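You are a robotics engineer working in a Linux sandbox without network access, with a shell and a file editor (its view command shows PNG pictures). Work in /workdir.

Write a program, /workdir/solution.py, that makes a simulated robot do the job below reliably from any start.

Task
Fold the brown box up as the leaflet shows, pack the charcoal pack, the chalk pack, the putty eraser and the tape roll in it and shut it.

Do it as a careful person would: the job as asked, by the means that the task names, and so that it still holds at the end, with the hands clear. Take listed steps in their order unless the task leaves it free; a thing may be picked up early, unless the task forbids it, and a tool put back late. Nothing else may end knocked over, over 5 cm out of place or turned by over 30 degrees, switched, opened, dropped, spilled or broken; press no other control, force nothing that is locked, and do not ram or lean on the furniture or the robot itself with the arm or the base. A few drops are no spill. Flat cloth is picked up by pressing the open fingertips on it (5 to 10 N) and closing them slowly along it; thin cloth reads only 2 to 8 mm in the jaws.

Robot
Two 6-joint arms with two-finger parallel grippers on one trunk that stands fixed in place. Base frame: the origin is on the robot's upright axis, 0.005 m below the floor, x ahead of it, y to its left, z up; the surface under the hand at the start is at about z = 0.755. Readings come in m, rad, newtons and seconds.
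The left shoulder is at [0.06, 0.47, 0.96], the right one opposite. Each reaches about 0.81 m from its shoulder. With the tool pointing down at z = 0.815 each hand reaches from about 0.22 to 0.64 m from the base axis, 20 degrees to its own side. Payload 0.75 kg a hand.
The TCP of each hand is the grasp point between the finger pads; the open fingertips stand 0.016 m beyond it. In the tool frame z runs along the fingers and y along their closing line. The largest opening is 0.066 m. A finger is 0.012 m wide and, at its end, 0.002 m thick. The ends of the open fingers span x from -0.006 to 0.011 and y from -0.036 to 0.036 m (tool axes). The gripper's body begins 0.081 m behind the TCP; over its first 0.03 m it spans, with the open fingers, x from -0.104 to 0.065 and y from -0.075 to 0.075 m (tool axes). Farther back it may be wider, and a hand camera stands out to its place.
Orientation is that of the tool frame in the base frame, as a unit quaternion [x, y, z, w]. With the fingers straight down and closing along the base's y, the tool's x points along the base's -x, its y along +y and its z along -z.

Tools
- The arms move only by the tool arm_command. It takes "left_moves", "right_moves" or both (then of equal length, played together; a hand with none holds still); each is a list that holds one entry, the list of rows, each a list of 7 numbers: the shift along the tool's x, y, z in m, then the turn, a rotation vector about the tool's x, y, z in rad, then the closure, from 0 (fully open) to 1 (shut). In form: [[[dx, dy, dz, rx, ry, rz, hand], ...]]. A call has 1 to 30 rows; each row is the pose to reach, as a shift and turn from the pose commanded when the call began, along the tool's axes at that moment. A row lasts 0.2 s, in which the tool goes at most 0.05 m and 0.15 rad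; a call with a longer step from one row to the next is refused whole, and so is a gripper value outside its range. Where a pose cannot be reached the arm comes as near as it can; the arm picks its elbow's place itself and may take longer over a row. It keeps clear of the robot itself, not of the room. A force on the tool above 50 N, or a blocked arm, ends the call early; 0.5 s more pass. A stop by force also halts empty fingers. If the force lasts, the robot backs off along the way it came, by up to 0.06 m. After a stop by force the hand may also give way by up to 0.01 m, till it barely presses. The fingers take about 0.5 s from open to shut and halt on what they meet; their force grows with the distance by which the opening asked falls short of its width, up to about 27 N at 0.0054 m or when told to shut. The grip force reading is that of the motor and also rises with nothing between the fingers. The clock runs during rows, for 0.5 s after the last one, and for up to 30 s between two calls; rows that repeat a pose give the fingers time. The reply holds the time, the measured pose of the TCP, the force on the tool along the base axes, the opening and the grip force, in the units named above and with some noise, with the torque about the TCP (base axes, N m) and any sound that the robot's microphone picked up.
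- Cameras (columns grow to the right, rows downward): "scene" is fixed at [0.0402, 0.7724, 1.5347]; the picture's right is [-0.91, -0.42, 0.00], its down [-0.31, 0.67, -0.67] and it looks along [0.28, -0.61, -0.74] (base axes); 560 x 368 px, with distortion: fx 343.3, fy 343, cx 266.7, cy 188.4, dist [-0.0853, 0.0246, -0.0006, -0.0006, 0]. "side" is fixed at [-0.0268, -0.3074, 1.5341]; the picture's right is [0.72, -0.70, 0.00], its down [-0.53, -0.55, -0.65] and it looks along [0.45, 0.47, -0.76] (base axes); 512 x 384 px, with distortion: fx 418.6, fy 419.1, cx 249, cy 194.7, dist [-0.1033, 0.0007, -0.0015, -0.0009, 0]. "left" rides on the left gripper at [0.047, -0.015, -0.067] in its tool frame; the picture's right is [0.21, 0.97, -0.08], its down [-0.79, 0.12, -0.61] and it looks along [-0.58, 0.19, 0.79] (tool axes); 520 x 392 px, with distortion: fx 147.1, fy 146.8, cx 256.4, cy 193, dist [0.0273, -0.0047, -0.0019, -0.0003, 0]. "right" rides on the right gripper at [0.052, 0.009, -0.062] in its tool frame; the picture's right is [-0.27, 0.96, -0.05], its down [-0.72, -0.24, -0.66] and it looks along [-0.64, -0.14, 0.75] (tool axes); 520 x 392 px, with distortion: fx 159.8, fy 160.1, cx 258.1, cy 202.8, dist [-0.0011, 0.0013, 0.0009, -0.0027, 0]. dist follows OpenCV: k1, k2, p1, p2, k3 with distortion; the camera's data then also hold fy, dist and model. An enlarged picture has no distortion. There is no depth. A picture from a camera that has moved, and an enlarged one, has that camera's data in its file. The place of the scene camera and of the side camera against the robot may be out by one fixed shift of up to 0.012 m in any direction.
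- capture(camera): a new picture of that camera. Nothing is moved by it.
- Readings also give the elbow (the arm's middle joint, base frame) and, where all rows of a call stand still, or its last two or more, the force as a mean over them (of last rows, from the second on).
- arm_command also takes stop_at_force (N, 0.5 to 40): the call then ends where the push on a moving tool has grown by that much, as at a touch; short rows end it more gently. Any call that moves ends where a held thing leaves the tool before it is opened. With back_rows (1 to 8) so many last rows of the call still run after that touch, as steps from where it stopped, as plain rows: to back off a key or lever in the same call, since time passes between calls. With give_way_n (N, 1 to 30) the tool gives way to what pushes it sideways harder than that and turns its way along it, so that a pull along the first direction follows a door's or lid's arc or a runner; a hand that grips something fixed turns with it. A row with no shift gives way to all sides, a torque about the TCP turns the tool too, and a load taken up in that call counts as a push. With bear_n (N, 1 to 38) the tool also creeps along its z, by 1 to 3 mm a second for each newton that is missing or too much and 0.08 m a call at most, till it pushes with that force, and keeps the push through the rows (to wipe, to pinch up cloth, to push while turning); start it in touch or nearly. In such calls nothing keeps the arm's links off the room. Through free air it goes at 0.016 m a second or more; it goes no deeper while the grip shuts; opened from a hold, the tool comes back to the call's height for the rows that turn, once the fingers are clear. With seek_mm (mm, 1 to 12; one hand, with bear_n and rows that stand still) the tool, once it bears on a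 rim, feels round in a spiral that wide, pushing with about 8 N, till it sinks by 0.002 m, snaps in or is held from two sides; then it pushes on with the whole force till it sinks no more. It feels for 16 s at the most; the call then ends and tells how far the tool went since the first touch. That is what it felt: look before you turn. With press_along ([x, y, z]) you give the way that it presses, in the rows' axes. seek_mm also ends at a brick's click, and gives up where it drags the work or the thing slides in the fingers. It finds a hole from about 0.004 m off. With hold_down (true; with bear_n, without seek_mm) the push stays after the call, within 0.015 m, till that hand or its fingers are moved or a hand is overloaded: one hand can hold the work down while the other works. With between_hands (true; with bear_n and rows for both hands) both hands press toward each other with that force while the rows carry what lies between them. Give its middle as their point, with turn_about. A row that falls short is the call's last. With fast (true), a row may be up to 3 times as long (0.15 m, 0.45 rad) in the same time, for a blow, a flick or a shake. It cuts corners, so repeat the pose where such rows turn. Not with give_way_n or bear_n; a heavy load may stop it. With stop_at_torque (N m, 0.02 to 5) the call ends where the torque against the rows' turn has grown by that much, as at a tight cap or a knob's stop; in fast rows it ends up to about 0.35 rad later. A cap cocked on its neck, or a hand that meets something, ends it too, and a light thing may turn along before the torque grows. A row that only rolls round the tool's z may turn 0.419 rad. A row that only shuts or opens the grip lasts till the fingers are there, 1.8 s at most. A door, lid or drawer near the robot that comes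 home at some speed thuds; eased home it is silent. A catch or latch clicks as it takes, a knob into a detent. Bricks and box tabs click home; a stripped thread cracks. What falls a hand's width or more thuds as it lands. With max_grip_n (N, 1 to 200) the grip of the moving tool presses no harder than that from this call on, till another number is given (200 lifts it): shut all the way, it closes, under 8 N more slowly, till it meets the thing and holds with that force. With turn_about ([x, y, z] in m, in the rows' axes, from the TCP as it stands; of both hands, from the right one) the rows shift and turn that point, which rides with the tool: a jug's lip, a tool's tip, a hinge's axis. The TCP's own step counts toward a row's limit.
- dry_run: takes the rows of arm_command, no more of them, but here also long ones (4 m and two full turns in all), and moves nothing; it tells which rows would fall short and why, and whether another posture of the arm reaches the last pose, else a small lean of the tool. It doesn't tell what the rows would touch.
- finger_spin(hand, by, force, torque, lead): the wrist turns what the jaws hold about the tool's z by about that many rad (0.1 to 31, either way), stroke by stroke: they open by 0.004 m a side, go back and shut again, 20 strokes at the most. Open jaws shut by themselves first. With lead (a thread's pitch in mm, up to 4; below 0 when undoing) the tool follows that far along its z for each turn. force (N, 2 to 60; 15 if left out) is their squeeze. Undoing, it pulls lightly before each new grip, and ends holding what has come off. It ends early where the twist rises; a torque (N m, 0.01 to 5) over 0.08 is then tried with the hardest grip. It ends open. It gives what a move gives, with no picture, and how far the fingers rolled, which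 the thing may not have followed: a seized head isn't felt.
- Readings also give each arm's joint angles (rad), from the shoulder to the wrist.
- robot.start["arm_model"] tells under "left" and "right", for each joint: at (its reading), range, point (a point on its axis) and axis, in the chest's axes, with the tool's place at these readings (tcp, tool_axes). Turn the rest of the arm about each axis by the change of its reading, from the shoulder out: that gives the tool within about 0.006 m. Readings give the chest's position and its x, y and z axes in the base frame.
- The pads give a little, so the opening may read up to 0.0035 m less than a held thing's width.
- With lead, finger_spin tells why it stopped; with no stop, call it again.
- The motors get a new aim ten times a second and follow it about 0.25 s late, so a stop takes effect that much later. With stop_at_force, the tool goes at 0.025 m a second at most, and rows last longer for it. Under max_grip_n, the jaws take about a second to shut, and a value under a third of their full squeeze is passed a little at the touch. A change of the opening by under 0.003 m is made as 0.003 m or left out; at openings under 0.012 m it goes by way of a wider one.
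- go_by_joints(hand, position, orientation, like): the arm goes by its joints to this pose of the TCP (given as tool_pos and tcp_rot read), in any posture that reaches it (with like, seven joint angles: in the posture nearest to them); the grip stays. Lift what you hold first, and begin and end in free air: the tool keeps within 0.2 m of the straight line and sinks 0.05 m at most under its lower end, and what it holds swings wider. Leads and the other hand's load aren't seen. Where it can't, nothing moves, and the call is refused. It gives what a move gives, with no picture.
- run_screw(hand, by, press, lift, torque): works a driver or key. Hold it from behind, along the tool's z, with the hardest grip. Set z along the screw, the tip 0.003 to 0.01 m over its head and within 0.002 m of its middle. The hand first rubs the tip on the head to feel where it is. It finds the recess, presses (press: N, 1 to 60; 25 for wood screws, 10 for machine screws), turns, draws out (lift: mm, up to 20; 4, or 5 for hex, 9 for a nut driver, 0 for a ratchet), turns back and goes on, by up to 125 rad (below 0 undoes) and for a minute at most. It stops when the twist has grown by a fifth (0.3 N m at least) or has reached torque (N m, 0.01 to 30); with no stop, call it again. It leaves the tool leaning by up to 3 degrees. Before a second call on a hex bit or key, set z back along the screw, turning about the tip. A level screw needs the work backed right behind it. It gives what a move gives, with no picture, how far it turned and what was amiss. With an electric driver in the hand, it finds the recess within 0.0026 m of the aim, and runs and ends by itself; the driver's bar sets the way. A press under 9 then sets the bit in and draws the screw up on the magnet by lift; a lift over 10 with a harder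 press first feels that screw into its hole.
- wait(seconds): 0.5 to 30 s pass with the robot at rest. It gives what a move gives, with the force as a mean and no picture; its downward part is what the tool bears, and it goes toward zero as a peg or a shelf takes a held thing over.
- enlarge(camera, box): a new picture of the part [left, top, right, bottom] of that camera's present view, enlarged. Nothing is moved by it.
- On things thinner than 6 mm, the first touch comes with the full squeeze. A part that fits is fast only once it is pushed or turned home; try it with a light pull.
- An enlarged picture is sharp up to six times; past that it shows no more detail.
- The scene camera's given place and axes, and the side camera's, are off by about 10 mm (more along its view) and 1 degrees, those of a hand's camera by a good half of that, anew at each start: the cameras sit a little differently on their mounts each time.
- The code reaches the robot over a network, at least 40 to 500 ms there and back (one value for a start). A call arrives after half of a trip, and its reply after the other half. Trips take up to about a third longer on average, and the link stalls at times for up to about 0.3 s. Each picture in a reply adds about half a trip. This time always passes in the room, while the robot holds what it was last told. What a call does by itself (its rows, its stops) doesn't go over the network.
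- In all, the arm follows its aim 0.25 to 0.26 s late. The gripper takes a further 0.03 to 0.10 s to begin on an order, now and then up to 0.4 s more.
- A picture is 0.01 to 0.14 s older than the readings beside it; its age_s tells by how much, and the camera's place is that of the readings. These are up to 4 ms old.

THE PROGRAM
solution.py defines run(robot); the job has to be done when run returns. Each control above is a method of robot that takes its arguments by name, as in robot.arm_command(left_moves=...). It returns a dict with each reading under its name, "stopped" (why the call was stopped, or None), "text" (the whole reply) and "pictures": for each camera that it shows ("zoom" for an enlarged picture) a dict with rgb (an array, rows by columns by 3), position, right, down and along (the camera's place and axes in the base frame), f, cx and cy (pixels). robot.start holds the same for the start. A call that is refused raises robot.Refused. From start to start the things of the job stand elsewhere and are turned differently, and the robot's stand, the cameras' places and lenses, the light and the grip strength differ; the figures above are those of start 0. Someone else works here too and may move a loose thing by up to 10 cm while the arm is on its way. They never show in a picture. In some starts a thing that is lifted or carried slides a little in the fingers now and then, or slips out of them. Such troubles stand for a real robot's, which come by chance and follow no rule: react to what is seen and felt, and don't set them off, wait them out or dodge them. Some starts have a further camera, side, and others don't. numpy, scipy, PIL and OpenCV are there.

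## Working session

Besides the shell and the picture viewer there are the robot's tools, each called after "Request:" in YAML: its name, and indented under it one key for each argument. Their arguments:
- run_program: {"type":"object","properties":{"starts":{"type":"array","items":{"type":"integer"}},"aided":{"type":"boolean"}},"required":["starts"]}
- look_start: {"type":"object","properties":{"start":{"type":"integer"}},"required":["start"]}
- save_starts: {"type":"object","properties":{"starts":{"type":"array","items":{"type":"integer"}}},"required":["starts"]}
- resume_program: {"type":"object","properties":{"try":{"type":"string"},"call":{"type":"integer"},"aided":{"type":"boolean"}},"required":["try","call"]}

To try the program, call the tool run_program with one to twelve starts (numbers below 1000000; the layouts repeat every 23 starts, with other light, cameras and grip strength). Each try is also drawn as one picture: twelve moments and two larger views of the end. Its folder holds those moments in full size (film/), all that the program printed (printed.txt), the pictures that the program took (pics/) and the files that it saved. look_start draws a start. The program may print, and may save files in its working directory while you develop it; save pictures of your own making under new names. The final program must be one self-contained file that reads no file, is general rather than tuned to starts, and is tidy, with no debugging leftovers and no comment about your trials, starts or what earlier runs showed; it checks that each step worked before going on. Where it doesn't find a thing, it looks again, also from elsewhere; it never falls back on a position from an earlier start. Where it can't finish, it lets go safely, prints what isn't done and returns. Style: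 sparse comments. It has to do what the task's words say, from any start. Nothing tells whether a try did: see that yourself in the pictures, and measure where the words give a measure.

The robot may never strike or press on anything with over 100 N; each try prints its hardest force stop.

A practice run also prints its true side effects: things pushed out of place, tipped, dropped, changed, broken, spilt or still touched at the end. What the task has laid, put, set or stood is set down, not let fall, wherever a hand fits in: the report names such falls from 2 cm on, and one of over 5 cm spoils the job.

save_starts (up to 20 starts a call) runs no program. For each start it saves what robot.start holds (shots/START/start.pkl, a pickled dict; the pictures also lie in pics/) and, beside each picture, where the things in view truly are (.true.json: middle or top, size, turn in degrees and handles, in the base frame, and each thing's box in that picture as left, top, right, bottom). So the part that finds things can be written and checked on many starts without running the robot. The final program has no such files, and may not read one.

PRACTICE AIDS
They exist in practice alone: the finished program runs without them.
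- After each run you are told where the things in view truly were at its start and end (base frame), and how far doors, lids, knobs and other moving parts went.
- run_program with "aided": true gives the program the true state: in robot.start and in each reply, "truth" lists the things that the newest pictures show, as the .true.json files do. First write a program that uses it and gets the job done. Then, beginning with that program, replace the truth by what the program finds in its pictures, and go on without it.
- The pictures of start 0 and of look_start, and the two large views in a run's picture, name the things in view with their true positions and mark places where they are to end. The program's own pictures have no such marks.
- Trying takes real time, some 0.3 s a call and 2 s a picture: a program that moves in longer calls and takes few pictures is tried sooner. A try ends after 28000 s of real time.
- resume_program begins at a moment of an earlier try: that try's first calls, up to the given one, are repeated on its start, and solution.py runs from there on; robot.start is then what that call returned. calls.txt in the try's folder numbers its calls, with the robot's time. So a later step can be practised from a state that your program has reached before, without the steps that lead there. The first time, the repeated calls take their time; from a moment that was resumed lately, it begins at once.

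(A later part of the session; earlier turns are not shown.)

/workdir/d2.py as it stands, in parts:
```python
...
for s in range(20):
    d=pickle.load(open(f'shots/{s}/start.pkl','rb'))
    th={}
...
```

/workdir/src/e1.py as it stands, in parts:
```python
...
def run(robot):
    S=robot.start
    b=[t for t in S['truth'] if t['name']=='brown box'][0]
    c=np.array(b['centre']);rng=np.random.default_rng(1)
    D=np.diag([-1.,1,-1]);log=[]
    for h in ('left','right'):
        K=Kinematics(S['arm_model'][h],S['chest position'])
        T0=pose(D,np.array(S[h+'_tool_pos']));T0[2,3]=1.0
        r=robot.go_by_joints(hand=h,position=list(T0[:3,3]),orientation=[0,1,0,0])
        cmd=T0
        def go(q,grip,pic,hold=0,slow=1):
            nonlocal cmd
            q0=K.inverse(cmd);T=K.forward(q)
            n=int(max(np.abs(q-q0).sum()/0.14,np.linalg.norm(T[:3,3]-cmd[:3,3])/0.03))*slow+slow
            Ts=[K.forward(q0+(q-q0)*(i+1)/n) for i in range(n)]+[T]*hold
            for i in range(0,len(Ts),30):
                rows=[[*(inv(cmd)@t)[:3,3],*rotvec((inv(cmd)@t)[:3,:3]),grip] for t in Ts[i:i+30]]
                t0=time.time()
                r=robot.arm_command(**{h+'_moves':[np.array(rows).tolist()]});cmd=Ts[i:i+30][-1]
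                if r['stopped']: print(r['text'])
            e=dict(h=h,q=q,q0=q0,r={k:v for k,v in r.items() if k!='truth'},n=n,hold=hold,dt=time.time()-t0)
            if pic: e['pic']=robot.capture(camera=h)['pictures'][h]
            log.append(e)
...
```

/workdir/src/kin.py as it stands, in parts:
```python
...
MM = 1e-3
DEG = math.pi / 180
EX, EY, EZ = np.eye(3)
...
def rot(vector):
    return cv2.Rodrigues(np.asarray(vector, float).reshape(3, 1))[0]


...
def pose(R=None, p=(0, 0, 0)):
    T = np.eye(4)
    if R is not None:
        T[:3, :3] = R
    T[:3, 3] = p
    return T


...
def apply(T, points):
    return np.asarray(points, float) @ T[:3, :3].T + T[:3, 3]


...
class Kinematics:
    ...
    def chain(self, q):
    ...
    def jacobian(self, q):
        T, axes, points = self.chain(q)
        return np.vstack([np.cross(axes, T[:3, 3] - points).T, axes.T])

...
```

Request:
run_program:
  starts: [2,8,18]
  aided: true

```text
start 2: the program ran to its end; ended at 467 s after 195 calls; force stops 0; side effects: none; picture: runs/004_start2/film.png
truly, at the start (base frame, m): brown box middle [0.425, 0.055, 0.745], turned -12.0 degrees; charcoal pack middle [0.48, -0.273, 0.76], turned 85.0 degrees; brown box inside top [0.426, 0.057, 0.746], turned -12.0 degrees; chalk pack middle [0.393, -0.245, 0.76], turned -92.0 degrees; putty eraser middle [0.332, -0.24, 0.759], turned -142.0 degrees; tape roll middle [0.276, -0.197, 0.76], turned 174.0 degrees; brown box left side middle [0.314, 0.078, 0.745], turned to 0.0 degrees (shut 90.0, open 0.0); brown box left front ear middle [0.289, -0.041, 0.745], turned to -0.0 degrees (shut 90.0, open 0.0); brown box front wall middle [0.401, -0.062, 0.745], turned to -0.0 degrees (shut 90.0,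 open 0.0); brown box wall top middle [0.396, -0.087, 0.745], turned to 0.0 degrees (shut 90.0, open 0.0); brown box inner wall middle [0.391, -0.112, 0.745], turned to 0.0 degrees (shut 90.0, open 0.0); brown box left back ear middle [0.338, 0.194, 0.745], turned to 0.0 degrees (shut 90.0, open 0.0); brown box back wall middle [0.45, 0.172, 0.745], turned to -0.0 degrees (shut 90.0, open 0.0); brown box right side middle [0.537, 0.032, 0.745], turned to 0.0 degrees (shut 90.0, open 0.0); red drape middle [0.322, -0.421, 0.762], its own corners [[0.293, -0.4, 0.744], [0.235, -0.459, 0.76], [0.382, -0.494, 0.744], [0.361, -0.339, 0.744]], 28% lying open; brown box right front ear middle [0.512, -0.087, 0.745], turned to -0.0 degrees (shut 90.0, open 0.0)
truly, at the end (base frame, m): brown box middle [0.425, 0.055, 0.745], turned -12.0 degrees; charcoal pack middle [0.48, -0.273, 0.76], turned 85.0 degrees; brown box inside top [0.426, 0.057, 0.746], turned -12.0 degrees; chalk pack middle [0.393, -0.245, 0.76], turned -92.0 degrees; putty eraser middle [0.332, -0.24, 0.759], turned -142.0 degrees; tape roll middle [0.276, -0.197, 0.76], turned 174.0 degrees; red drape middle [0.322, -0.421, 0.762], its own corners [[0.293, -0.4, 0.744], [0.235, -0.459, 0.76], [0.382, -0.494, 0.744], [0.361, -0.339, 0.744]], 28% lying open; brown box left lid wing middle [0.371, 0.308, 0.745], turned to 0.0 degrees (shut 90.0, open 0.0); narrow green board middle [0.378, -0.236, 0.747], turned -105.0 degrees; brown box lid flap middle [0.495, 0.391, 0.745], turned to 0.0 degrees (shut 90.0, open 0.0); wooden tray middle [0.514, -0.467, 0.757], turned -102.0 degrees; brown box lid middle [0.473, 0.284, 0.745], turned to 0.0 degrees (shut 90.0, open 0.0); brown box left back ear middle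 [0.338, 0.194, 0.745], turned to 0.0 degrees (shut 90.0, open 0.0); brown box inner wall middle [0.391, -0.112, 0.745], turned to 0.0 degrees (shut 90.0, open 0.0); brown box back wall middle [0.45, 0.172, 0.745], turned to -0.0 degrees (shut 90.0, open 0.0); brown box wall top middle [0.396, -0.087, 0.745], turned to 0.0 degrees (shut 90.0, open 0.0)
truly, parts that move: brown box left side turns from 90 (shut) to 0 (open) degrees: 0 at the start, 0 to 0 on the way, 0 at the end; brown box left front ear turns from 90 (shut) to 0 (open) degrees: -0 at the start, -0 to -0 on the way, -0 at the end; brown box front wall turns from 90 (shut) to 0 (open) degrees: -0 at the start, -0 to -0 on the way, -0 at the end; brown box wall top turns from 90 (shut) to 0 (open) degrees: 0 at the start, 0 to 0 on the way, 0 at the end; brown box inner wall turns from 90 (shut) to 0 (open) degrees: 0 at the start, 0 to 0 on the way, 0 at the end; brown box left back ear turns from 90 (shut) to 0 (open) degrees: 0 at the start, 0 to 0 on the way, 0 at the end; brown box back wall turns from 90 (shut) to 0 (open) degrees: -0 at the start, -0 to -0 on the way, -0 at the end; brown box right side turns from 90 (shut) to 0 (open) degrees: 0 at the start, 0 to 0 on the way, 0 at the end

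start 8: the program ran to its end; ended at 409 s after 194 calls; force stops 0; side effects: none; picture: runs/004_start8/film.png
truly, at the start (base frame, m): brown box middle [0.437, 0.072, 0.742], turned 2.0 degrees; charcoal pack middle [0.33, -0.242, 0.759], turned -70.0 degrees; brown box inside top [0.437, 0.073, 0.743], turned 2.0 degrees; chalk pack middle [0.408, -0.241, 0.758], turned 34.0 degrees; putty eraser middle [0.503, -0.226, 0.758], turned -90.0 degrees; tape roll middle [0.56, -0.227, 0.758], turned 93.0 degrees; brown box left side middle [0.323, 0.067, 0.742], turned to 0.0 degrees (shut 90.0, open 0.0); brown box left front ear middle [0.328, -0.055, 0.742], turned to -0.0 degrees (shut 90.0, open 0.0); brown box front wall middle [0.442, -0.048, 0.742], turned to -0.0 degrees (shut 90.0, open 0.0); brown box wall top middle [0.443, -0.074, 0.742], turned to 0.0 degrees (shut 90.0, open 0.0); brown box inner wall middle [0.444, -0.099, 0.742], turned to 0.0 degrees (shut 90.0, open 0.0); brown box left back ear middle [0.318, 0.186, 0.742], turned to 0.0 degrees (shut 90.0, open 0.0); red drape middle [0.408, -0.433, 0.759], its own corners [[0.376, -0.418, 0.741], [0.332, -0.488, 0.758], [0.484, -0.489, 0.741], [0.429, -0.344, 0.741]], 28% lying open; brown box back wall middle [0.432, 0.191, 0.742], turned to -0.0 degrees (shut 90.0, open 0.0); brown box right side middle [0.551, 0.076, 0.742], turned to 0.0 degrees (shut 90.0, open 0.0); brown box right front ear middle [0.556, -0.046, 0.742], turned to -0.0 degrees (shut 90.0, open 0.0)
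truly, at the end (base frame, m): brown box middle [0.437, 0.072, 0.742], turned 2.0 degrees; charcoal pack middle [0.33, -0.242, 0.759], turned -70.0 degrees; brown box inside top [0.437, 0.073, 0.743], turned 2.0 degrees; chalk pack middle [0.408, -0.241, 0.758], turned 34.0 degrees; putty eraser middle [0.503, -0.226, 0.758], turned -90.0 degrees; tape roll middle [0.56, -0.227, 0.758], turned 93.0 degrees; red drape middle [0.408, -0.433, 0.759], its own corners [[0.376, -0.418, 0.741], [0.332, -0.488, 0.758], [0.484, -0.489, 0.741], [0.429, -0.344, 0.741]], 28% lying open; brown box lid flap middle [0.424, 0.414, 0.742], turned to 0.0 degrees (shut 90.0, open 0.0); brown box left lid wing middle [0.323, 0.304, 0.742], turned to 0.0 degrees (shut 90.0, open 0.0); brown box lid middle [0.428, 0.305, 0.742], turned to 0.0 degrees (shut 90.0, open 0.0); narrow green board middle [0.451, -0.241, 0.745], turned 90.0 degrees; brown box left back ear middle [0.318, 0.186, 0.742], turned to 0.0 degrees (shut 90.0, open 0.0); brown box right lid wing middle [0.532, 0.312, 0.742], turned to 0.0 degrees (shut 90.0, open 0.0); brown box back wall middle [0.432, 0.191, 0.742], turned to -0.0 degrees (shut 90.0, open 0.0); wooden tray middle [0.606, -0.434, 0.752], turned -89.0 degrees; brown box inner wall middle [0.444, -0.099, 0.742], turned to 0.0 degrees (shut 90.0, open 0.0)
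truly, parts that move: brown box left side turns from 90 (shut) to 0 (open) degrees: 0 at the start, 0 to 0 on the way, 0 at the end; brown box left front ear turns from 90 (shut) to 0 (open) degrees: -0 at the start, -0 to -0 on the way, -0 at the end; brown box front wall turns from 90 (shut) to 0 (open) degrees: -0 at the start, -0 to -0 on the way, -0 at the end; brown box wall top turns from 90 (shut) to 0 (open) degrees: 0 at the start, 0 to 0 on the way, 0 at the end; brown box inner wall turns from 90 (shut) to 0 (open) degrees: 0 at the start, 0 to 0 on the way, 0 at the end; brown box left back ear turns from 90 (shut) to 0 (open) degrees: 0 at the start, 0 to 0 on the way, 0 at the end; brown box back wall turns from 90 (shut) to 0 (open) degrees: -0 at the start, -0 to -0 on the way, -0 at the end; brown box right side turns from 90 (shut) to 0 (open) degrees: 0 at the start, 0 to 0 on the way, 0 at the end

start 18: the program ran to its end; ended at 419 s after 191 calls; force stops 0; side effects: none; picture: runs/004_start18/film.png
truly, at the start (base frame, m): brown box middle [0.385, 0.099, 0.756], turned 10.0 degrees; charcoal pack middle [0.605, -0.207, 0.771], turned -79.0 degrees; brown box inside top [0.385, 0.101, 0.757], turned 10.0 degrees; chalk pack middle [0.511, -0.203, 0.771], turned 92.0 degrees; putty eraser middle [0.449, -0.174, 0.77], turned -79.0 degrees; tape roll middle [0.375, -0.206, 0.772], turned -131.0 degrees; brown box left side middle [0.273, 0.079, 0.756], turned to 0.0 degrees (shut 90.0, open 0.0); narrow green board middle [0.492, -0.196, 0.758], turned -92.0 degrees; brown box left front ear middle [0.295, -0.041, 0.756], turned to -0.0 degrees (shut 90.0, open 0.0); brown box inner wall middle [0.416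, -0.069, 0.756], turned to 0.0 degrees (shut 90.0, open 0.0); brown box left back ear middle [0.252, 0.196, 0.756], turned to 0.0 degrees (shut 90.0, open 0.0); brown box front wall middle [0.407, -0.018, 0.756], turned to -0.0 degrees (shut 90.0, open 0.0); brown box wall top middle [0.411, -0.044, 0.756], turned to -0.0 degrees (shut 90.0, open 0.0); brown box back wall middle [0.364, 0.217, 0.756], turned to -0.0 degrees (shut 90.0, open 0.0); red drape middle [0.523, -0.428, 0.773], its own corners [[0.487, -0.422, 0.755], [0.46, -0.5, 0.771], [0.608, -0.466, 0.755], [0.521, -0.336, 0.755]], 28% lying open; brown box right side middle [0.498, 0.12, 0.756], turned to 0.0 degrees (shut 90.0, open 0.0)
truly, at the end (base frame, m): brown box middle [0.385, 0.099, 0.756], turned 10.0 degrees; charcoal pack middle [0.605, -0.207, 0.771], turned -79.0 degrees; brown box inside top [0.385, 0.101, 0.757], turned 10.0 degrees; chalk pack middle [0.511, -0.203, 0.771], turned 92.0 degrees; putty eraser middle [0.449, -0.174, 0.77], turned -79.0 degrees; tape roll middle [0.375, -0.206, 0.772], turned -131.0 degrees; brown box lid flap middle [0.324, 0.437, 0.756], turned to 0.0 degrees (shut 90.0, open 0.0); brown box lid middle [0.344, 0.329, 0.756], turned to 0.0 degrees (shut 90.0, open 0.0); brown box left lid wing middle [0.24, 0.313, 0.756], turned to 0.0 degrees (shut 90.0, open 0.0); brown box right lid wing middle [0.446, 0.35, 0.756], turned to 0.0 degrees (shut 90.0, open 0.0); red drape middle [0.523, -0.428, 0.773], its own corners [[0.487, -0.422, 0.755], [0.46, -0.5, 0.771], [0.608, -0.466, 0.755], [0.521, -0.336, 0.755]], 28% lying open; brown box back wall middle [0.364, 0.217, 0.756], turned to -0.0 degrees (shut 90.0, open 0.0); brown box left back ear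 middle [0.252, 0.196, 0.756], turned to 0.0 degrees (shut 90.0, open 0.0); narrow green board middle [0.492, -0.196, 0.758], turned -92.0 degrees; brown box right back ear middle [0.476, 0.236, 0.756], turned to 0.0 degrees (shut 90.0, open 0.0); orange t-shirt middle [0.665, 0.481, 0.786], its own corners (two of the hem, then the upper outer ends) [[0.74, 0.505, 0.756], [0.673, 0.479, 0.756], [0.593, 0.565, 0.755], [0.736, 0.42, 0.755]], the middle of its top edge [0.578, 0.483, 0.759], 21% lying open
truly, parts that move: brown box left side turns from 90 (shut) to 0 (open) degrees: 0 at the start, 0 to 0 on the way, 0 at the end; brown box left front ear turns from 90 (shut) to 0 (open) degrees: -0 at the start, -0 to -0 on the way, -0 at the end; brown box inner wall turns from 90 (shut) to 0 (open) degrees: 0 at the start, 0 to 0 on the way, 0 at the end; brown box left back ear turns from 90 (shut) to 0 (open) degrees: 0 at the start, 0 to 0 on the way, 0 at the end; brown box front wall turns from 90 (shut) to 0 (open) degrees: -0 at the start, -0 to -0 on the way, -0 at the end; brown box wall top turns from 90 (shut) to 0 (open) degrees: -0 at the start, -0 to -0 on the way, -0 at the end; brown box back wall turns from 90 (shut) to 0 (open) degrees: -0 at the start, -0 to -0 on the way, -0 at the end; brown box right side turns from 90 (shut) to 0 (open) degrees: 0 at the start, 0 to 0 on the way, 0 at the end
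```

```bash
cd /workdir; ls -la runs/*/log.pkl; cat runs/00[4-6]*/printed.txt | head -30
```

```text
-rw-r--r-- 1 agent agent 43066217 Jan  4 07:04 runs/004_start18/log.pkl
-rw-r--r-- 1 agent agent 43067332 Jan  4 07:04 runs/004_start2/log.pkl
-rw-r--r-- 1 agent agent 43067679 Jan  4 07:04 runs/004_start8/log.pkl
```

```bash
cd /workdir; python3 -c "import matplotlib" ; cat > a1.py <<'E'
import sys,pickle;sys.path.insert(0,'src')
from kin import *
np.set_printoptions(suppress=True,linewidth=200,precision=1)
for s in (2,8,18):
    S,log=pickle.load(open(f'runs/004_start{s}/log.pkl','rb'))
    for h in ('left','right'):
        K=Kinematics(S['arm_model'][h],S['chest position'])
        L=[e for e in log if e['h']==h]
        E=[];TAU=[];DQ=[]
        for i,e in enumerate(L):
            r=e['r'];q=np.delete(r[h+'_joint angles'],2)
            tau=K.jacobian(q).T@np.r_[r.get(h+'_mean force',r[h+'_ft_force']),r[h+'_moment']]
            E.append(q-e['q']);TAU.append(tau);DQ.append(e['q']-e['q0'])
            if s==2 and h=='left' and i<36: print(e['n'],e['hold'],'dq',((e['q']-e['q0'])*1000).astype(int),'err',((q-e['q'])*1000).round().astype(int),'tau',tau, round(e['dt'],1))
        E=np.array(E);TAU=np.array(TAU)
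        print(s,h,'mean',E.mean(0)*1000,'sd',E.std(0)*1000,'kp',[np.polyfit(E[:,j],TAU[:,j],1).round(1) for j in range(6)])
E
python3 a1.py
```

```text
17 4 dq [-140  -62  862 -558 -467 -163] err [ 5 41  3  6  2  3] tau [ 2.   0.5 -4.8 -0.2 -3.4  0.1] 2.4
1 0 dq [ 17   7   8   1  27 -36] err [-3 34  3  4 -9  5] tau [ 1.1  0.2 -4.4 -0.7 -3.5  0. ] 0.6
1 0 dq [-17  -7  -8  -1 -27  36] err [ 3 41 12  5  2 -7] tau [ 0.7  2.7  0.7  0.8 -0.7  0. ] 0.6
1 5 dq [0 0 0 0 0 0] err [ 3 41 12  5 -3 -4] tau [ 0.4  2.8  0.4  0.6 -0.9  0.1] 1.0
11 0 dq [ 169  -23  -30  180 -535 -496] err [-1 44 10 -7 12  7] tau [ 0.1  4.5  2.9  0.3  0.8 -0.1] 1.7
24 0 dq [ 159  246 -790  -64  652 1412] err [ -5   6  10   6  -3 -10] tau [-3.   3.1  7.   0.3  5.6 -0.1] 2.9
2 4 dq [ 61  12  19 -25 -82   8] err [ -3  11 -10   7   7  -7] tau [ 0.2 -3.3 -2.5 -0.4 -0.6  0. ] 1.1
2 0 dq [-61 -12 -19  25  82  -8] err [  4  24  10  -1 -12   2] tau [ 0.8 -0.9 -2.1 -0.2 -2.   0.1] 0.7
1 5 dq [0 0 0 0 0 0] err [ 4 24 12  0 -8  2] tau [ 0.4  0.5 -0.  -0.  -0.5 -0. ] 1.0
11 0 dq [-394   18  299  325  259  211] err [  4   6   0  -5 -11  -4] tau [ 0.6 -2.  -2.1 -0.  -1.  -0.1] 1.8
25 4 dq [  95 -543  914 -741 -916  271] err [-3 41 -3  2  6  2] tau [ 1.1  0.9 -4.1 -0.5 -2.2  0.1] 3.5
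2 4 dq [-44  -2 -13  38   9 -81] err [ 2 38 11  3 -1 -1] tau [ 0.2  3.8  2.6  0.6 -0.4 -0.1] 1.1
2 0 dq [ 44   2  13 -38  -9  81] err [ -4  34  -3  11   3 -10] tau [ 0.6  0.5 -3.  -0.4 -1.5  0.1] 0.7
1 5 dq [0 0 0 0 0 0] err [-3 34 -3  9  3 -6] tau [ 0.7  0.9 -3.  -0.4 -1.6  0. ] 1.0
12 4 dq [ -51  -31   76  738 -184 -534] err [ 2 37 -4 -6  5  3] tau [ 0.5  0.7 -4.3 -0.1 -2.2 -0.1] 2.1
23 4 dq [   54   452 -1041   235   874   524] err [ -3   4  21  -6 -12  -5] tau [ 0.2  2.3  6.5 -0.4  4.4 -0. ] 3.0
3 4 dq [-73  12  76 -50 -62  29] err [ 1  9 -8  0  8  0] tau [ 0.  -3.1 -2.7  0.2 -0.6 -0. ] 1.2
3 0 dq [ 73 -12 -76  50  62 -29] err [-3 21 19 -3 -6  4] tau [ 0.4  3.4  5.  -0.3  2.5  0. ] 1.1
1 5 dq [0 0 0 0 0 0] err [-3 21 19 -3 -6  4] tau [ 0.   3.4  4.8 -0.4  2.3  0. ] 1.0
29 0 dq [  -58    73  -223  -271   288 -3085] err [1 9 8 6 2 3] tau [-0.1  2.6  6.6  0.6  5.1  0. ] 3.1
30 0 dq [ 214  123 -244    5 -273 3305] err [-3 15  2  3  5 -9] tau [-0.1 -2.3 -1.4 -0.2 -0.2 -0. ] 3.4
3 4 dq [ 64 -18 -11  81 -58   8] err [-3 33 14 -1 -3 -3] tau [-0.  -1.7 -3.5 -0.2 -3.  -0. ] 1.2
3 0 dq [-64  18  11 -81  58  -8] err [ 2 15  4  4 -6  2] tau [-0.4  1.7  3.7  0.2  3.3  0.1] 0.8
1 5 dq [0 0 0 0 0 0] err [ 2 15  4  4 -2  2] tau [-0.4  2.2  4.6  0.2  4.1  0.1] 1.0
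21 4 dq [-335 -489 1059  283 -582  -50] err [ 1 45 -4 -4  4 -2] tau [ 0.1  0.3 -4.9  0.  -3.1 -0.1] 3.0
25 4 dq [   21   255  -385  -372   382 -2044] err [-4  5 18  6 -6  4] tau [-1.1  1.7  5.8  0.4  3.7  0. ] 3.4
2 4 dq [  5 -33  24 -28 -58  31] err [-3 38 -2  4  4 -3] tau [ 0.6 -1.  -4.8 -0.1 -3.1  0.1] 1.0
2 0 dq [ -5  33 -24  28  58 -31] err [ 2  5 16  1 -8 -1] tau [-0.5  1.5  5.5  0.3  3.4  0. ] 0.7
1 5 dq [0 0 0 0 0 0] err [ 0  5 16  1 -8 -3] tau [-0.3  1.5  5.2  0.4  3.2 -0. ] 0.9
15 0 dq [ 104    1 -188    7  181 1577] err [-5  7 15  2 -4 -1] tau [-1.   2.4  5.9  0.1  3.8 -0.1] 2.2
21 0 dq [  97 -186  565  250 -943 -759] err [-3 47 -5 -3  9  5] tau [-0.6  1.  -4.8 -0.2 -2.6 -0.1] 2.7
2 0 dq [ 16 -21  54 101 -53  18] err [-3 45 -6 -8 14  1] tau [-0.5  1.  -4.5 -0.1 -2.3 -0.1] 0.8
2 0 dq [ -16   21  -54 -101   53  -18] err [ 2 24 14  4 -2  8] tau [0.3 2.7 4.5 0.2 1.8 0.1] 0.8
1 5 dq [0 0 0 0 0 0] err [ 2 24 14  2 -2  8] tau [0.2 2.7 4.4 0.2 1.8 0.1] 1.0
18 4 dq [ 102  422 -718  254  573 -442] err [-3  4 21  3 -6  0] tau [ 1.1  2.5  6.6 -0.4  4.7 -0. ] 2.5
13 4 dq [  97 -163  335 -620  112 -376] err [ -4  56 -13   8   4  -4] tau [ 0.9  0.1 -5.6 -0.2 -4.8  0.1] 2.1
2 left mean [ 0.2 25.1  6.1  1.3  0.4 -0.9] sd [ 3.  16.2  8.9  5.4  6.7  5.1] kp [array([39.9, -0. ]), array([13.5,  0.7]), array([405.1,  -2.4]), array([12.7,  0. ]), array([-121.2,    0. ]), array([ 1.1, -0. ])]
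2 right mean [ 0.4 24.5  6.6  0.4  0.3 -1.9] sd [ 2.8 14.1  6.6  4.7  4.4  4.1] kp [array([107.1,  -0.3]), array([22.1,  0.2]), array([401.2,  -2.5]), array([27.9,  0. ]), array([108.4,  -0. ]), array([4.8, 0. ])]
8 left mean [ 0.2 24.7  4.4  1.3  2.1 -0.3] sd [ 3.1 15.4  8.1  6.1  6.6  5.8] kp [array([53.8, -0.2]), array([18.3,  0.6]), array([506.6,  -1.9]), array([17.4,  0.1]), array([-68.6,   0.2]), array([0.2, 0. ])]
8 right mean [-0.1 25.2  6.5  0.8 -0.6 -1. ] sd [ 3.2 17.5  8.7  4.8  6.1  4.8] kp [array([145.1,  -0.1]), array([13.1,  0.5]), array([414. ,  -2.7]), array([12.8,  0. ]), array([-114.5,   -0.2]), array([ 1.9, -0. ])]
18 left mean [ 0.9 19.9  4.3  1.4  1.8 -0.4] sd [ 3.4 12.4  8.6  7.1  5.6  6.9] kp [array([134.5,  -0.1]), array([18.9,  0.2]), array([402.1,  -1.5]), array([ 8., -0.]), array([-134.7,    0.3]), array([1.2, 0. ])]
18 right mean [-0.  23.9  4.9 -0.2  2.  -0.5] sd [ 2.5 16.   7.2  6.1  6.3  6.7] kp [array([30.9,  0.1]), array([35. ,  0.1]), array([297.3,  -1.2]), array([21.7, -0. ]), array([37.7,  0.1]), array([5.2, 0. ])]Traceback (most recent call last):
  File "<string>", line 1, in <module>
    import matplotlib
ModuleNotFoundError: No module named 'matplotlib'
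```

```bash
cd /workdir; cat > a1.py <<'E'
import sys,pickle;sys.path.insert(0,'src')
from kin import *
np.set_printoptions(suppress=True,linewidth=200,precision=1)
def grav(K,q):
    T,ax,pt=K.chain(q)
    ms=[(0.79,pt[1]+0.7*(pt[2]-pt[1]),2),(0.32+0.41,pt[2]+0.62*(pt[3]-pt[2]),3),(0.75,pt[3]+0.075*T[:3,2],6)]
    t=np.zeros(6)
    for m,p,n in ms:
        for j in range(n): t[j]+=np.cross(p-pt[j],-9.81*m*EZ)@ax[j]
    return t
if __name__=='__main__':
  for j in range(6):
    for s in (2,8,18):
        S,log=pickle.load(open(f'runs/004_start{s}/log.pkl','rb'))
        for h in ('left','right'):
            K=Kinematics(S['arm_model'][h],S['chest position'])
            A=[];y=[]
            for e in log:
                if e['h']!=h: continue
                r=e['r'];q=np.delete(r[h+'_joint angles'],2);dq=(e['q']-e['q0'])[j]
                if abs(dq)<0.06: continue
                g=grav(K,q)[j];sg=np.sign(dq)
                A.append([1,g,-sg,-sg*abs(g),-dq/e['n']*5*(e['hold']==0)]);y.append((q-e['q'])[j]*1000)
            A=np.array(A);y=np.array(y);x=np.linalg.lstsq(A,y,rcond=None)[0]
            x2=np.linalg.lstsq(A[:,1:3],y,rcond=None)[0]
            print(j,s,h,len(y),x,(A@x-y).std().round(1),x2,(A[:,1:3]@x2-y).std().round(1),'g',A[:,1].mean().round(1),A[:,1].std().round(1))
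            if j in(1,2) and s==2 and h=='left': print(np.c_[A[:,[1,2,4]]*[1,1,100],y][np.lexsort((A[:,1],A[:,2]))].T)
E
python3 a1.py
```

```text
0 2 left 32 [0.  0.  2.7 0.  6.3] 1.4 [0.  2.9] 1.5 g 0.0 0.0
0 2 right 18 [0.  0.  2.3 0.  9.7] 1.4 [0.  2.7] 1.4 g 0.0 0.0
0 8 left 33 [ 0.5 -0.   2.9  0.   5.9] 1.0 [0. 3.] 1.1 g 0.0 0.0
0 8 right 20 [-0.3  0.   2.8  0.   7.8] 1.1 [0.  3.1] 1.2 g 0.0 0.0
0 18 left 27 [0.2 0.  3.  0.  8.3] 1.5 [0.  3.3] 1.6 g 0.0 0.0
0 18 right 14 [ 0.6  0.   2.3  0.  -7.1] 1.4 [0.  1.8] 1.5 g 0.0 0.0
1 2 left 27 [  3.5   2.9  11.3   1.4 -26.5] 3.0 [ 3.2 21.2] 3.8 g 7.1 1.6
[[ 5.8  7.4  7.8  7.9  7.9  8.1  8.2  8.5  8.8  8.8  8.8  9.   9.1  2.5  3.9  5.3  5.4  5.6  5.6  6.2  6.7  6.8  7.   7.2  7.8  7.8  8.2]
 [-1.  -1.  -1.  -1.  -1.  -1.  -1.  -1.  -1.  -1.  -1.  -1.  -1.   1.   1.   1.   1.   1.   1.   1.   1.   1.   1.   1.   1.   1.   1. ]
 [-0.  -4.6 -4.5 -0.  -0.  -0.  -0.  -1.3 -0.  -5.1 -0.  -0.  -2.1 16.1  7.5  0.   4.1  8.9  0.   0.   6.6  0.   0.   4.4  0.   0.   0. ]
 [ 3.7  3.7  2.1  0.4  4.9  4.2  3.9  8.7  7.1  6.4 -0.9  4.  14.7 20.  32.1 37.5 37.6 37.7 40.9 40.6 40.  44.8 41.4 46.8 45.4 48.4 56.1]]
1 2 right 11 [9.1 2.  6.3 1.4 5.1] 2.9 [ 3.  17.8] 3.2 g 7.3 1.8
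1 8 left 28 [-0.5  3.4  9.6  1.4 24.2] 1.7 [ 3.2 20. ] 2.3 g 7.1 1.6
1 8 right 11 [2.6 2.9 5.2 2.  8.7] 2.2 [ 3.  20.2] 3.2 g 7.3 1.6
1 18 left 24 [ 6.9  2.2  6.1  1.4 34.6] 2.3 [ 3.  17.5] 3.0 g 6.4 1.6
1 18 right 15 [ 0.2  3.4 12.9  1.   3.2] 1.6 [ 3.3 20. ] 2.1 g 7.0 1.5
2 2 left 31 [ 25.3  -5.6  32.6  -7.  -12.4] 4.9 [1.9 8.5] 5.3 g 3.2 0.3
[[  2.5   2.5   2.6   2.6   2.8   2.9   3.    3.    3.1   3.1   3.1   3.2   3.2   3.3   3.3   3.4   3.5   3.1   3.2   3.2   3.2   3.3   3.4   3.4   3.4   3.4   3.5   3.5   3.5   3.6   3.7]
 [ -1.   -1.   -1.   -1.   -1.   -1.   -1.   -1.   -1.   -1.   -1.   -1.   -1.   -1.   -1.   -1.   -1.    1.    1.    1.    1.    1.    1.    1.    1.    1.    1.    1.    1.    1.    1. ]
 [ -0.   -0.   -0.   -9.4  -0.  -10.8 -13.2 -13.6  -0.   -0.  -13.5  -0.   -0.   -7.4  -0.   -0.  -10.9   0.    0.    5.6   0.    0.   12.7   0.    3.9   6.3   0.    0.   10.   16.5   4.1]
 [ -4.3   3.   -2.7  -6.2  -4.7  -5.2   0.2   0.5 -13.   -3.7  -4.7  -6.    7.2   0.7  -7.8  -4.    4.6  11.7  19.2  14.6  18.   22.8  18.6  20.6   8.1  14.9  10.   20.8  18.    9.7   2.1]]
2 2 right 16 [-11.1   5.2 -13.    5.1  -0.8] 4.9 [2.  4.1] 5.1 g 3.3 0.3
2 8 left 31 [ 0.7  1.3  7.2 -0.  17.7] 3.4 [1.6 7.8] 3.5 g 3.2 0.3
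2 8 right 15 [ 40.7  -9.7  51.4 -12.9  43.3] 3.9 [1.7 7.8] 4.6 g 3.4 0.2
2 18 left 28 [ 4.7  0.3  0.7  2.3 23.1] 4.2 [1.9 8.2] 4.6 g 2.9 0.4
2 18 right 14 [ 8.  -0.5 19.2 -4.3 36.7] 3.0 [1.7 6. ] 3.5 g 3.4 0.2
3 2 left 36 [-0.5 23.7  1.9  2.3 14.8] 3.4 [19.9  3.4] 3.5 g 0.1 0.1
3 2 right 20 [ 0.1 15.6  1.3  3.4 13.9] 2.1 [14.9  3.1] 2.6 g 0.0 0.1
3 8 left 36 [ 0.7  8.8  4.   8.2 -6.4] 3.3 [17.1  3.8] 3.4 g 0.1 0.1
3 8 right 22 [ 0.2 17.   2.2 -5.   8.6] 2.7 [15.3  2.4] 2.8 g 0.0 0.1
3 18 left 30 [  0.9  28.7   2.7 -16.2  44.6] 5.0 [26.8  3.9] 6.3 g 0.1 0.1
3 18 right 16 [-2.1 -5.3  2.2 15.5  7.8] 3.4 [9.3 2.7] 3.5 g -0.0 0.1
4 2 left 40 [ 0.6  9.4  4.4 -2.8 24.9] 3.6 [10.8  5.4] 4.1 g 0.0 0.1
4 2 right 15 [  0.2  80.7   2.4 -70.5   4.7] 2.8 [26.9  0.2] 3.4 g 0.0 0.1
4 8 left 42 [ 1.7  9.   3.5 -2.5 29.1] 2.8 [12.5  4.7] 3.6 g 0.0 0.1
4 8 right 15 [ -2.5  18.8   5.3 -11.7  28.1] 3.4 [0.5 5.8] 3.9 g 0.1 0.1
4 18 left 38 [ 0.8 -0.9  2.8  3.9 21.5] 3.8 [2.9 4.4] 4.1 g 0.0 0.1
4 18 right 23 [ 0.2  1.4  0.1 15.5 24.9] 3.8 [5.2 4. ] 4.5 g 0.1 0.1
5 2 left 34 [-0.9  0.   3.2 -0.   5.3] 3.7 [-0.  4.] 3.8 g -0.0 0.0
5 2 right 17 [-1.5  0.   3.3 -0.   4. ] 2.7 [-0.   3.9] 2.8 g -0.0 0.0
5 8 left 35 [-0.4  0.   3.5 -0.   7. ] 3.7 [0.  4.6] 3.9 g 0.0 0.0
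5 8 right 18 [-0.4  0.   3.7 -0.   7.9] 2.7 [0.  4.8] 3.1 g -0.0 0.0
5 18 left 37 [-1.6  0.   4.1 -0.   5.5] 6.0 [0.  4.8] 6.0 g -0.0 0.0
5 18 right 21 [ 1.1  0.   3.4 -0.   2.2] 4.1 [0.  3.5] 4.1 g 0.0 0.0
```

```bash
cd /workdir; cat > src/box.py <<'E'


class Camera:
    def __init__(self, picture):
        self.rgb = np.ascontiguousarray(picture['rgb'], np.uint8)
        u, _, vt = np.linalg.svd(np.c_[picture['right'], picture['down'], picture['along']])
        self.T = pose(u @ vt, picture['position'])
        self.focal = np.array([picture['f'], picture.get('fy', picture['f'])], float)
        self.centre = np.array([picture['cx'], picture['cy']], float)
        self.dist = np.array(picture.get('dist', np.zeros(5)), float)

    def project(self, points, T=None):
        T = self.T if T is None else T
        d = (np.asarray(points, float) - T[:3, 3]) @ T[:3, :3]
        depth = np.maximum(d[..., 2], 1e-3)
        x, y = d[..., 0] / depth, d[..., 1] / depth
        k1, k2, p1, p2, k3 = self.dist
        r2 = x * x + y * y
        c = np.minimum(r2, 1.2 * np.sum((self.centre / self.focal) ** 2))
        gain = 1 + c * (k1 + c * (k2 + c * k3))
        fade = c / np.maximum(r2, 1e-12)
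        return np.stack([x * gain + fade * (2 * p1 * x * y + p2 * (r2 + 2 * x * x)),
                         y * gain + fade * (p1 * (r2 + 2 * y * y) + 2 * p2 * x * y)], -1) * self.focal + self.centre

    def inside(self, px, border=2):
        h, w = self.rgb.shape[:2]
        return (px[..., 0] > border) & (px[..., 1] > border) & (px[..., 0] < w - 1 - border) & (px[..., 1] < h - 1 - border)


def sample(image, px):
    flat = np.clip(px.reshape(-1, px.shape[-2], 2), -1e4, 1e4).astype(np.float32)
    out = cv2.remap(image, flat[..., 0], flat[..., 1], cv2.INTER_LINEAR, borderMode=cv2.BORDER_REPLICATE)
    return out.reshape(px.shape[:-1] + image.shape[2:])
E
cat > a2.py <<'E'
import sys,pickle
exec(open('src/kin.py').read()+open('src/box.py').read())
from PIL import Image
H=[(0,-192),(34,-192),(36,-196),(65,-196),(67,-192),(84,-192),(88,-141.5),(93.2,-141.5),(93.2,-96.5),(95,-96.5),(95,-151.5),(125,-151.5),(134.5,-131),(134.5,-93.3),(136.5,-93.3),(136.5,93.3),(134.5,93.3),(134.5,125),(124.5,145),(95,145),(87.5,147),(100,153),(112,167),(124,187),(124,301),(87.5,315),(87.5,322),(81.5,322),(70,358)]
O=np.array([(u,v,1.5) for u,v in H]+[(-u,v,1.5) for u,v in H[::-1]])*MM
ims=[]
for s,idx in ((2,(0,3,9,50)),(8,(2,7,20,55)),(18,(4,))):
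    S,log=pickle.load(open(f'runs/004_start{s}/log.pkl','rb'))
    b=[t for t in S['truth'] if t['name']=='brown box'][0];B=pose(rot(EZ*b['yaw']*DEG),b['centre'])
    L=[e for e in log if 'pic' in e]
    for i in idx:
        c=Camera(L[i]['pic']);im=c.rgb.copy()
        P=np.concatenate([np.linspace(a,b,8) for a,b in zip(O,np.roll(O,-1,0))])
        for p in c.project(apply(B,P)):
            if c.inside(p): cv2.circle(im,tuple(p.astype(int)),1,(0,255,0))
        ims.append(im)
Image.fromarray(np.vstack([np.hstack(ims[i:i+3]) for i in (0,3,6)])).save('v/a.png')
E
python3 a2.py
```

```text
(no output)
```

View /workdir/v/a.png

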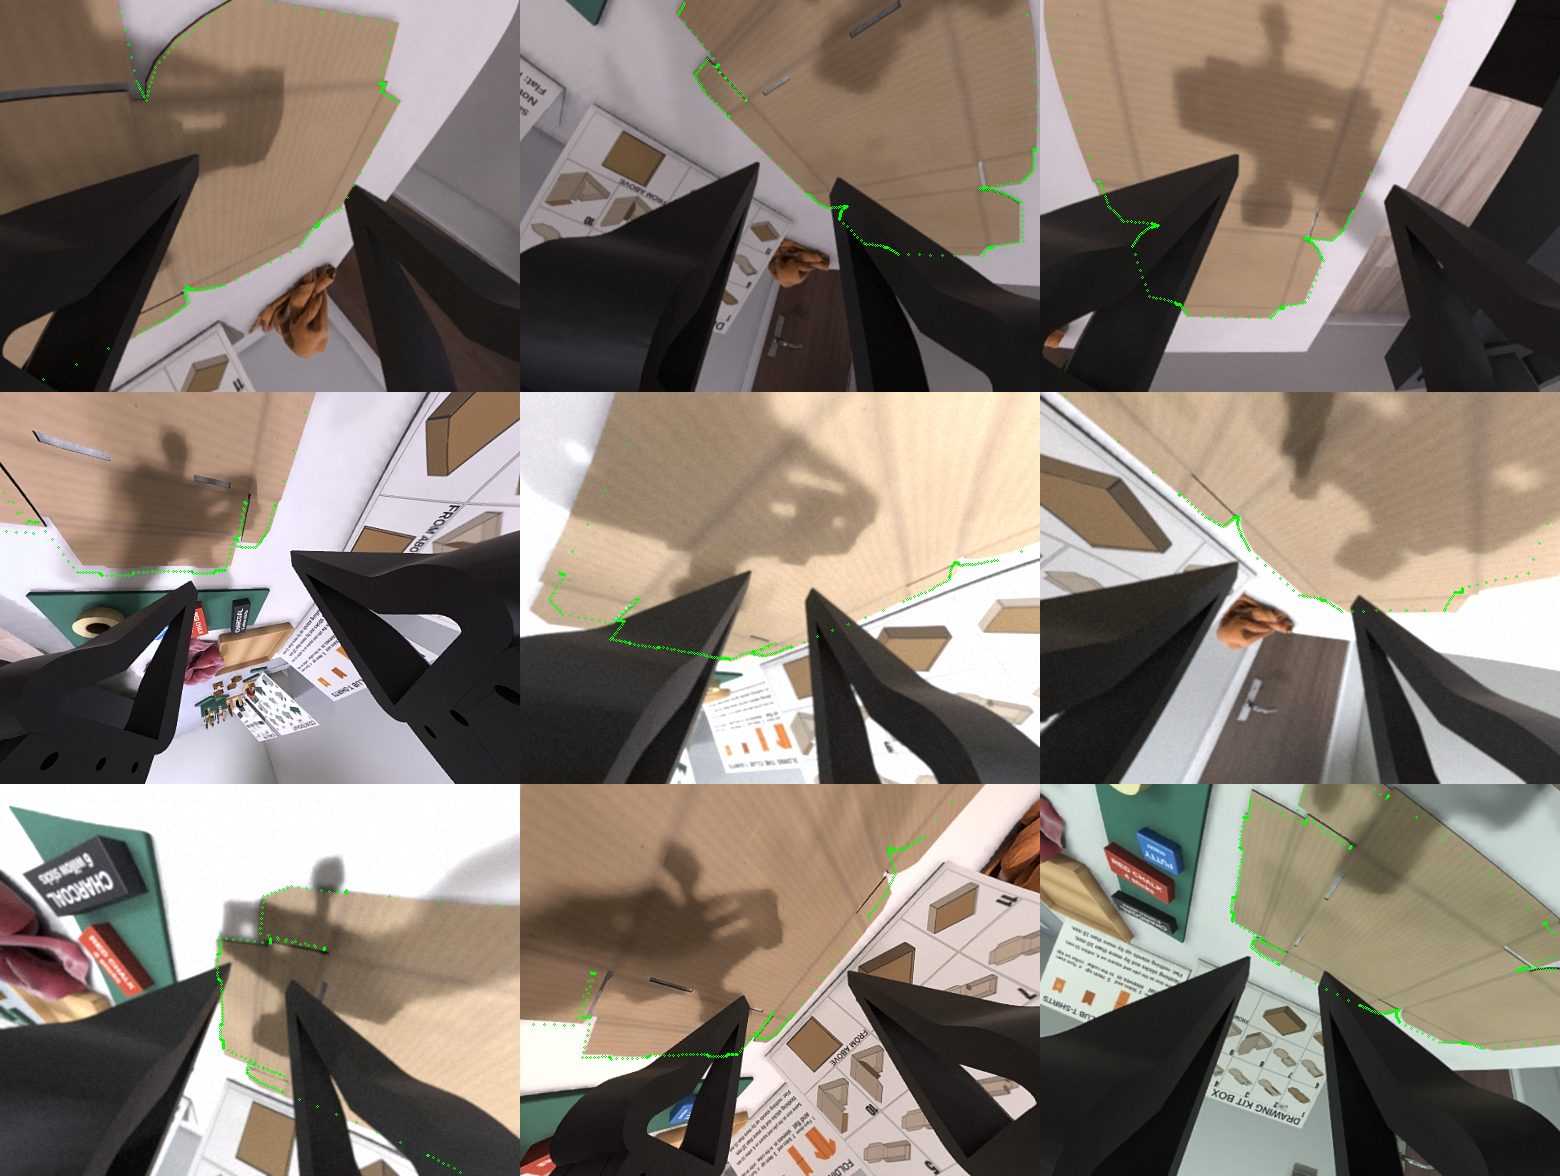

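```bash
cd /workdir; python3 - <<'E'
import pickle,numpy as np
from scipy.spatial.transform import Rotation as R
np.set_printoptions(suppress=True,linewidth=200,precision=3)
for s in range(20):
    d=pickle.load(open(f'shots/{s}/start.pkl','rb'))
    o=[]
    for c in ('scene','left','right'):
        p=d['pictures'][c];t=f"{p.get('model')} {p['rgb'].shape[:2]} {p['f']} {p.get('dist')[[0,1,4]]}"
        if c=='left':
            Rm=R.from_quat(d[c+'_tcp_rot']).as_matrix();t+=str((p['position']-d[c+'_tool_pos'])@Rm)+str((p['along']@Rm).round(2))
        o.append(t.replace('radial ','').replace('(368, 560)','').replace('(392, 520)',''))
    print(s,*o)
E
```

```text
0  343.3 [-0.085  0.025  0.   ]  147.1 [ 0.027 -0.005  0.   ][ 0.048 -0.016 -0.067][-0.58  0.19  0.79]  159.8 [-0.001  0.001  0.   ]
1  402.8 [-0.087  0.01   0.   ]  207.0 [ 0.011 -0.013  0.   ][ 0.048 -0.012 -0.063][-0.63  0.21  0.75]  173.1 [0.025 0.015 0.   ]
2  369.8 [-0.091  0.017  0.   ]  219.2 [ 0.015 -0.02   0.   ][ 0.053 -0.013 -0.067][-0.61  0.1   0.78]  146.3 [-0.027  0.011  0.   ]
3  347.3 [-0.105  0.013  0.   ]  179.1 [-0.009  0.001  0.   ][ 0.052 -0.008 -0.066][-0.6   0.14  0.79]  144.7 [-0.005  0.006  0.   ]
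4  333.7 [-0.127  0.039  0.   ]  177.3 [ 0.028 -0.007  0.   ][ 0.047 -0.019 -0.064][-0.6   0.2   0.77]  168.1 [0.026 0.005 0.   ]
5  455.3 [-0.114  0.009  0.   ]  183.5 [-0.026  0.004  0.   ][ 0.057 -0.014 -0.067][-0.52  0.12  0.85]  185.6 [-0.052  0.011  0.   ]
6  455.3 [-0.125  0.02   0.   ]  153.5 [-0.     0.012  0.   ][ 0.05  -0.01  -0.065][-0.62  0.12  0.78]  166.8 [-0.008  0.003  0.   ]
7  411.1 [-0.14   0.018  0.   ]  160.7 [ 0.009 -0.004  0.   ][ 0.053 -0.013 -0.062][-0.56  0.2   0.81]  189.1 [-0.012  0.005  0.   ]
8  343.4 [-0.149  0.051  0.   ]  168.5 [-0.049  0.024  0.   ][ 0.054 -0.016 -0.067][-0.54  0.18  0.82]  161.7 [-0.015  0.017  0.   ]
9  314.7 [-0.088  0.024  0.   ]  174.8 [0.004 0.005 0.   ][ 0.051 -0.012 -0.066][-0.59  0.22  0.78]  149.7 [-0.003  0.008  0.   ]
10  405.8 [-0.096  0.013  0.   ]  203.0 [-0.023 -0.003  0.   ][ 0.05  -0.009 -0.062][-0.57  0.16  0.81]  162.3 [-0.03   0.007  0.   ]
11  368.9 [-0.105  0.024  0.   ]  174.7 [-0.013  0.022  0.   ][ 0.048 -0.014 -0.066][-0.62  0.12  0.78]  187.1 [-0.036  0.029  0.   ]
12  395.2 [-0.098  0.008  0.   ]  171.1 [-0.028  0.021  0.   ][ 0.056 -0.009 -0.063][-0.6   0.2   0.78]  182.4 [-0.015 -0.003  0.   ]
13  334.0 [-0.076  0.031  0.   ]  174.1 [-0.049  0.026  0.   ][ 0.055 -0.011 -0.063][-0.51  0.1   0.85]  222.6 [ 0.024 -0.021  0.   ]
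14  455.3 [-0.101  0.021  0.   ]  206.0 [-0.047 -0.001  0.   ][ 0.049 -0.008 -0.065][-0.59  0.1   0.8 ]  157.7 [-0.026  0.006  0.   ]
15  455.3 [-0.108  0.019  0.   ]  183.2 [-0.008 -0.001  0.   ][ 0.056 -0.014 -0.067][-0.56  0.13  0.82]  176.2 [-0.05   0.008  0.   ]
16  382.4 [-0.142  0.023  0.   ]  186.8 [ 0.003 -0.003  0.   ][ 0.05  -0.01  -0.063][-0.63  0.18  0.76]  180.6 [-0.021  0.011  0.   ]
17  445.3 [-0.144  0.044  0.   ]  167.8 [-0.049  0.023  0.   ][ 0.051 -0.011 -0.067][-0.54  0.13  0.83]  204.7 [-0.001 -0.009  0.   ]
18  459.8 [-0.085  0.02   0.   ]  196.3 [-0.009 -0.006  0.   ][ 0.055 -0.011 -0.067][-0.58  0.15  0.8 ]  165.3 [-0.04   0.005  0.   ]
19  345.9 [-0.141  0.031  0.   ]  161.7 [-0.045  0.018  0.   ][ 0.052 -0.008 -0.066][-0.55  0.08  0.83]  151.3 [-0.014  0.002  0.   ]
```

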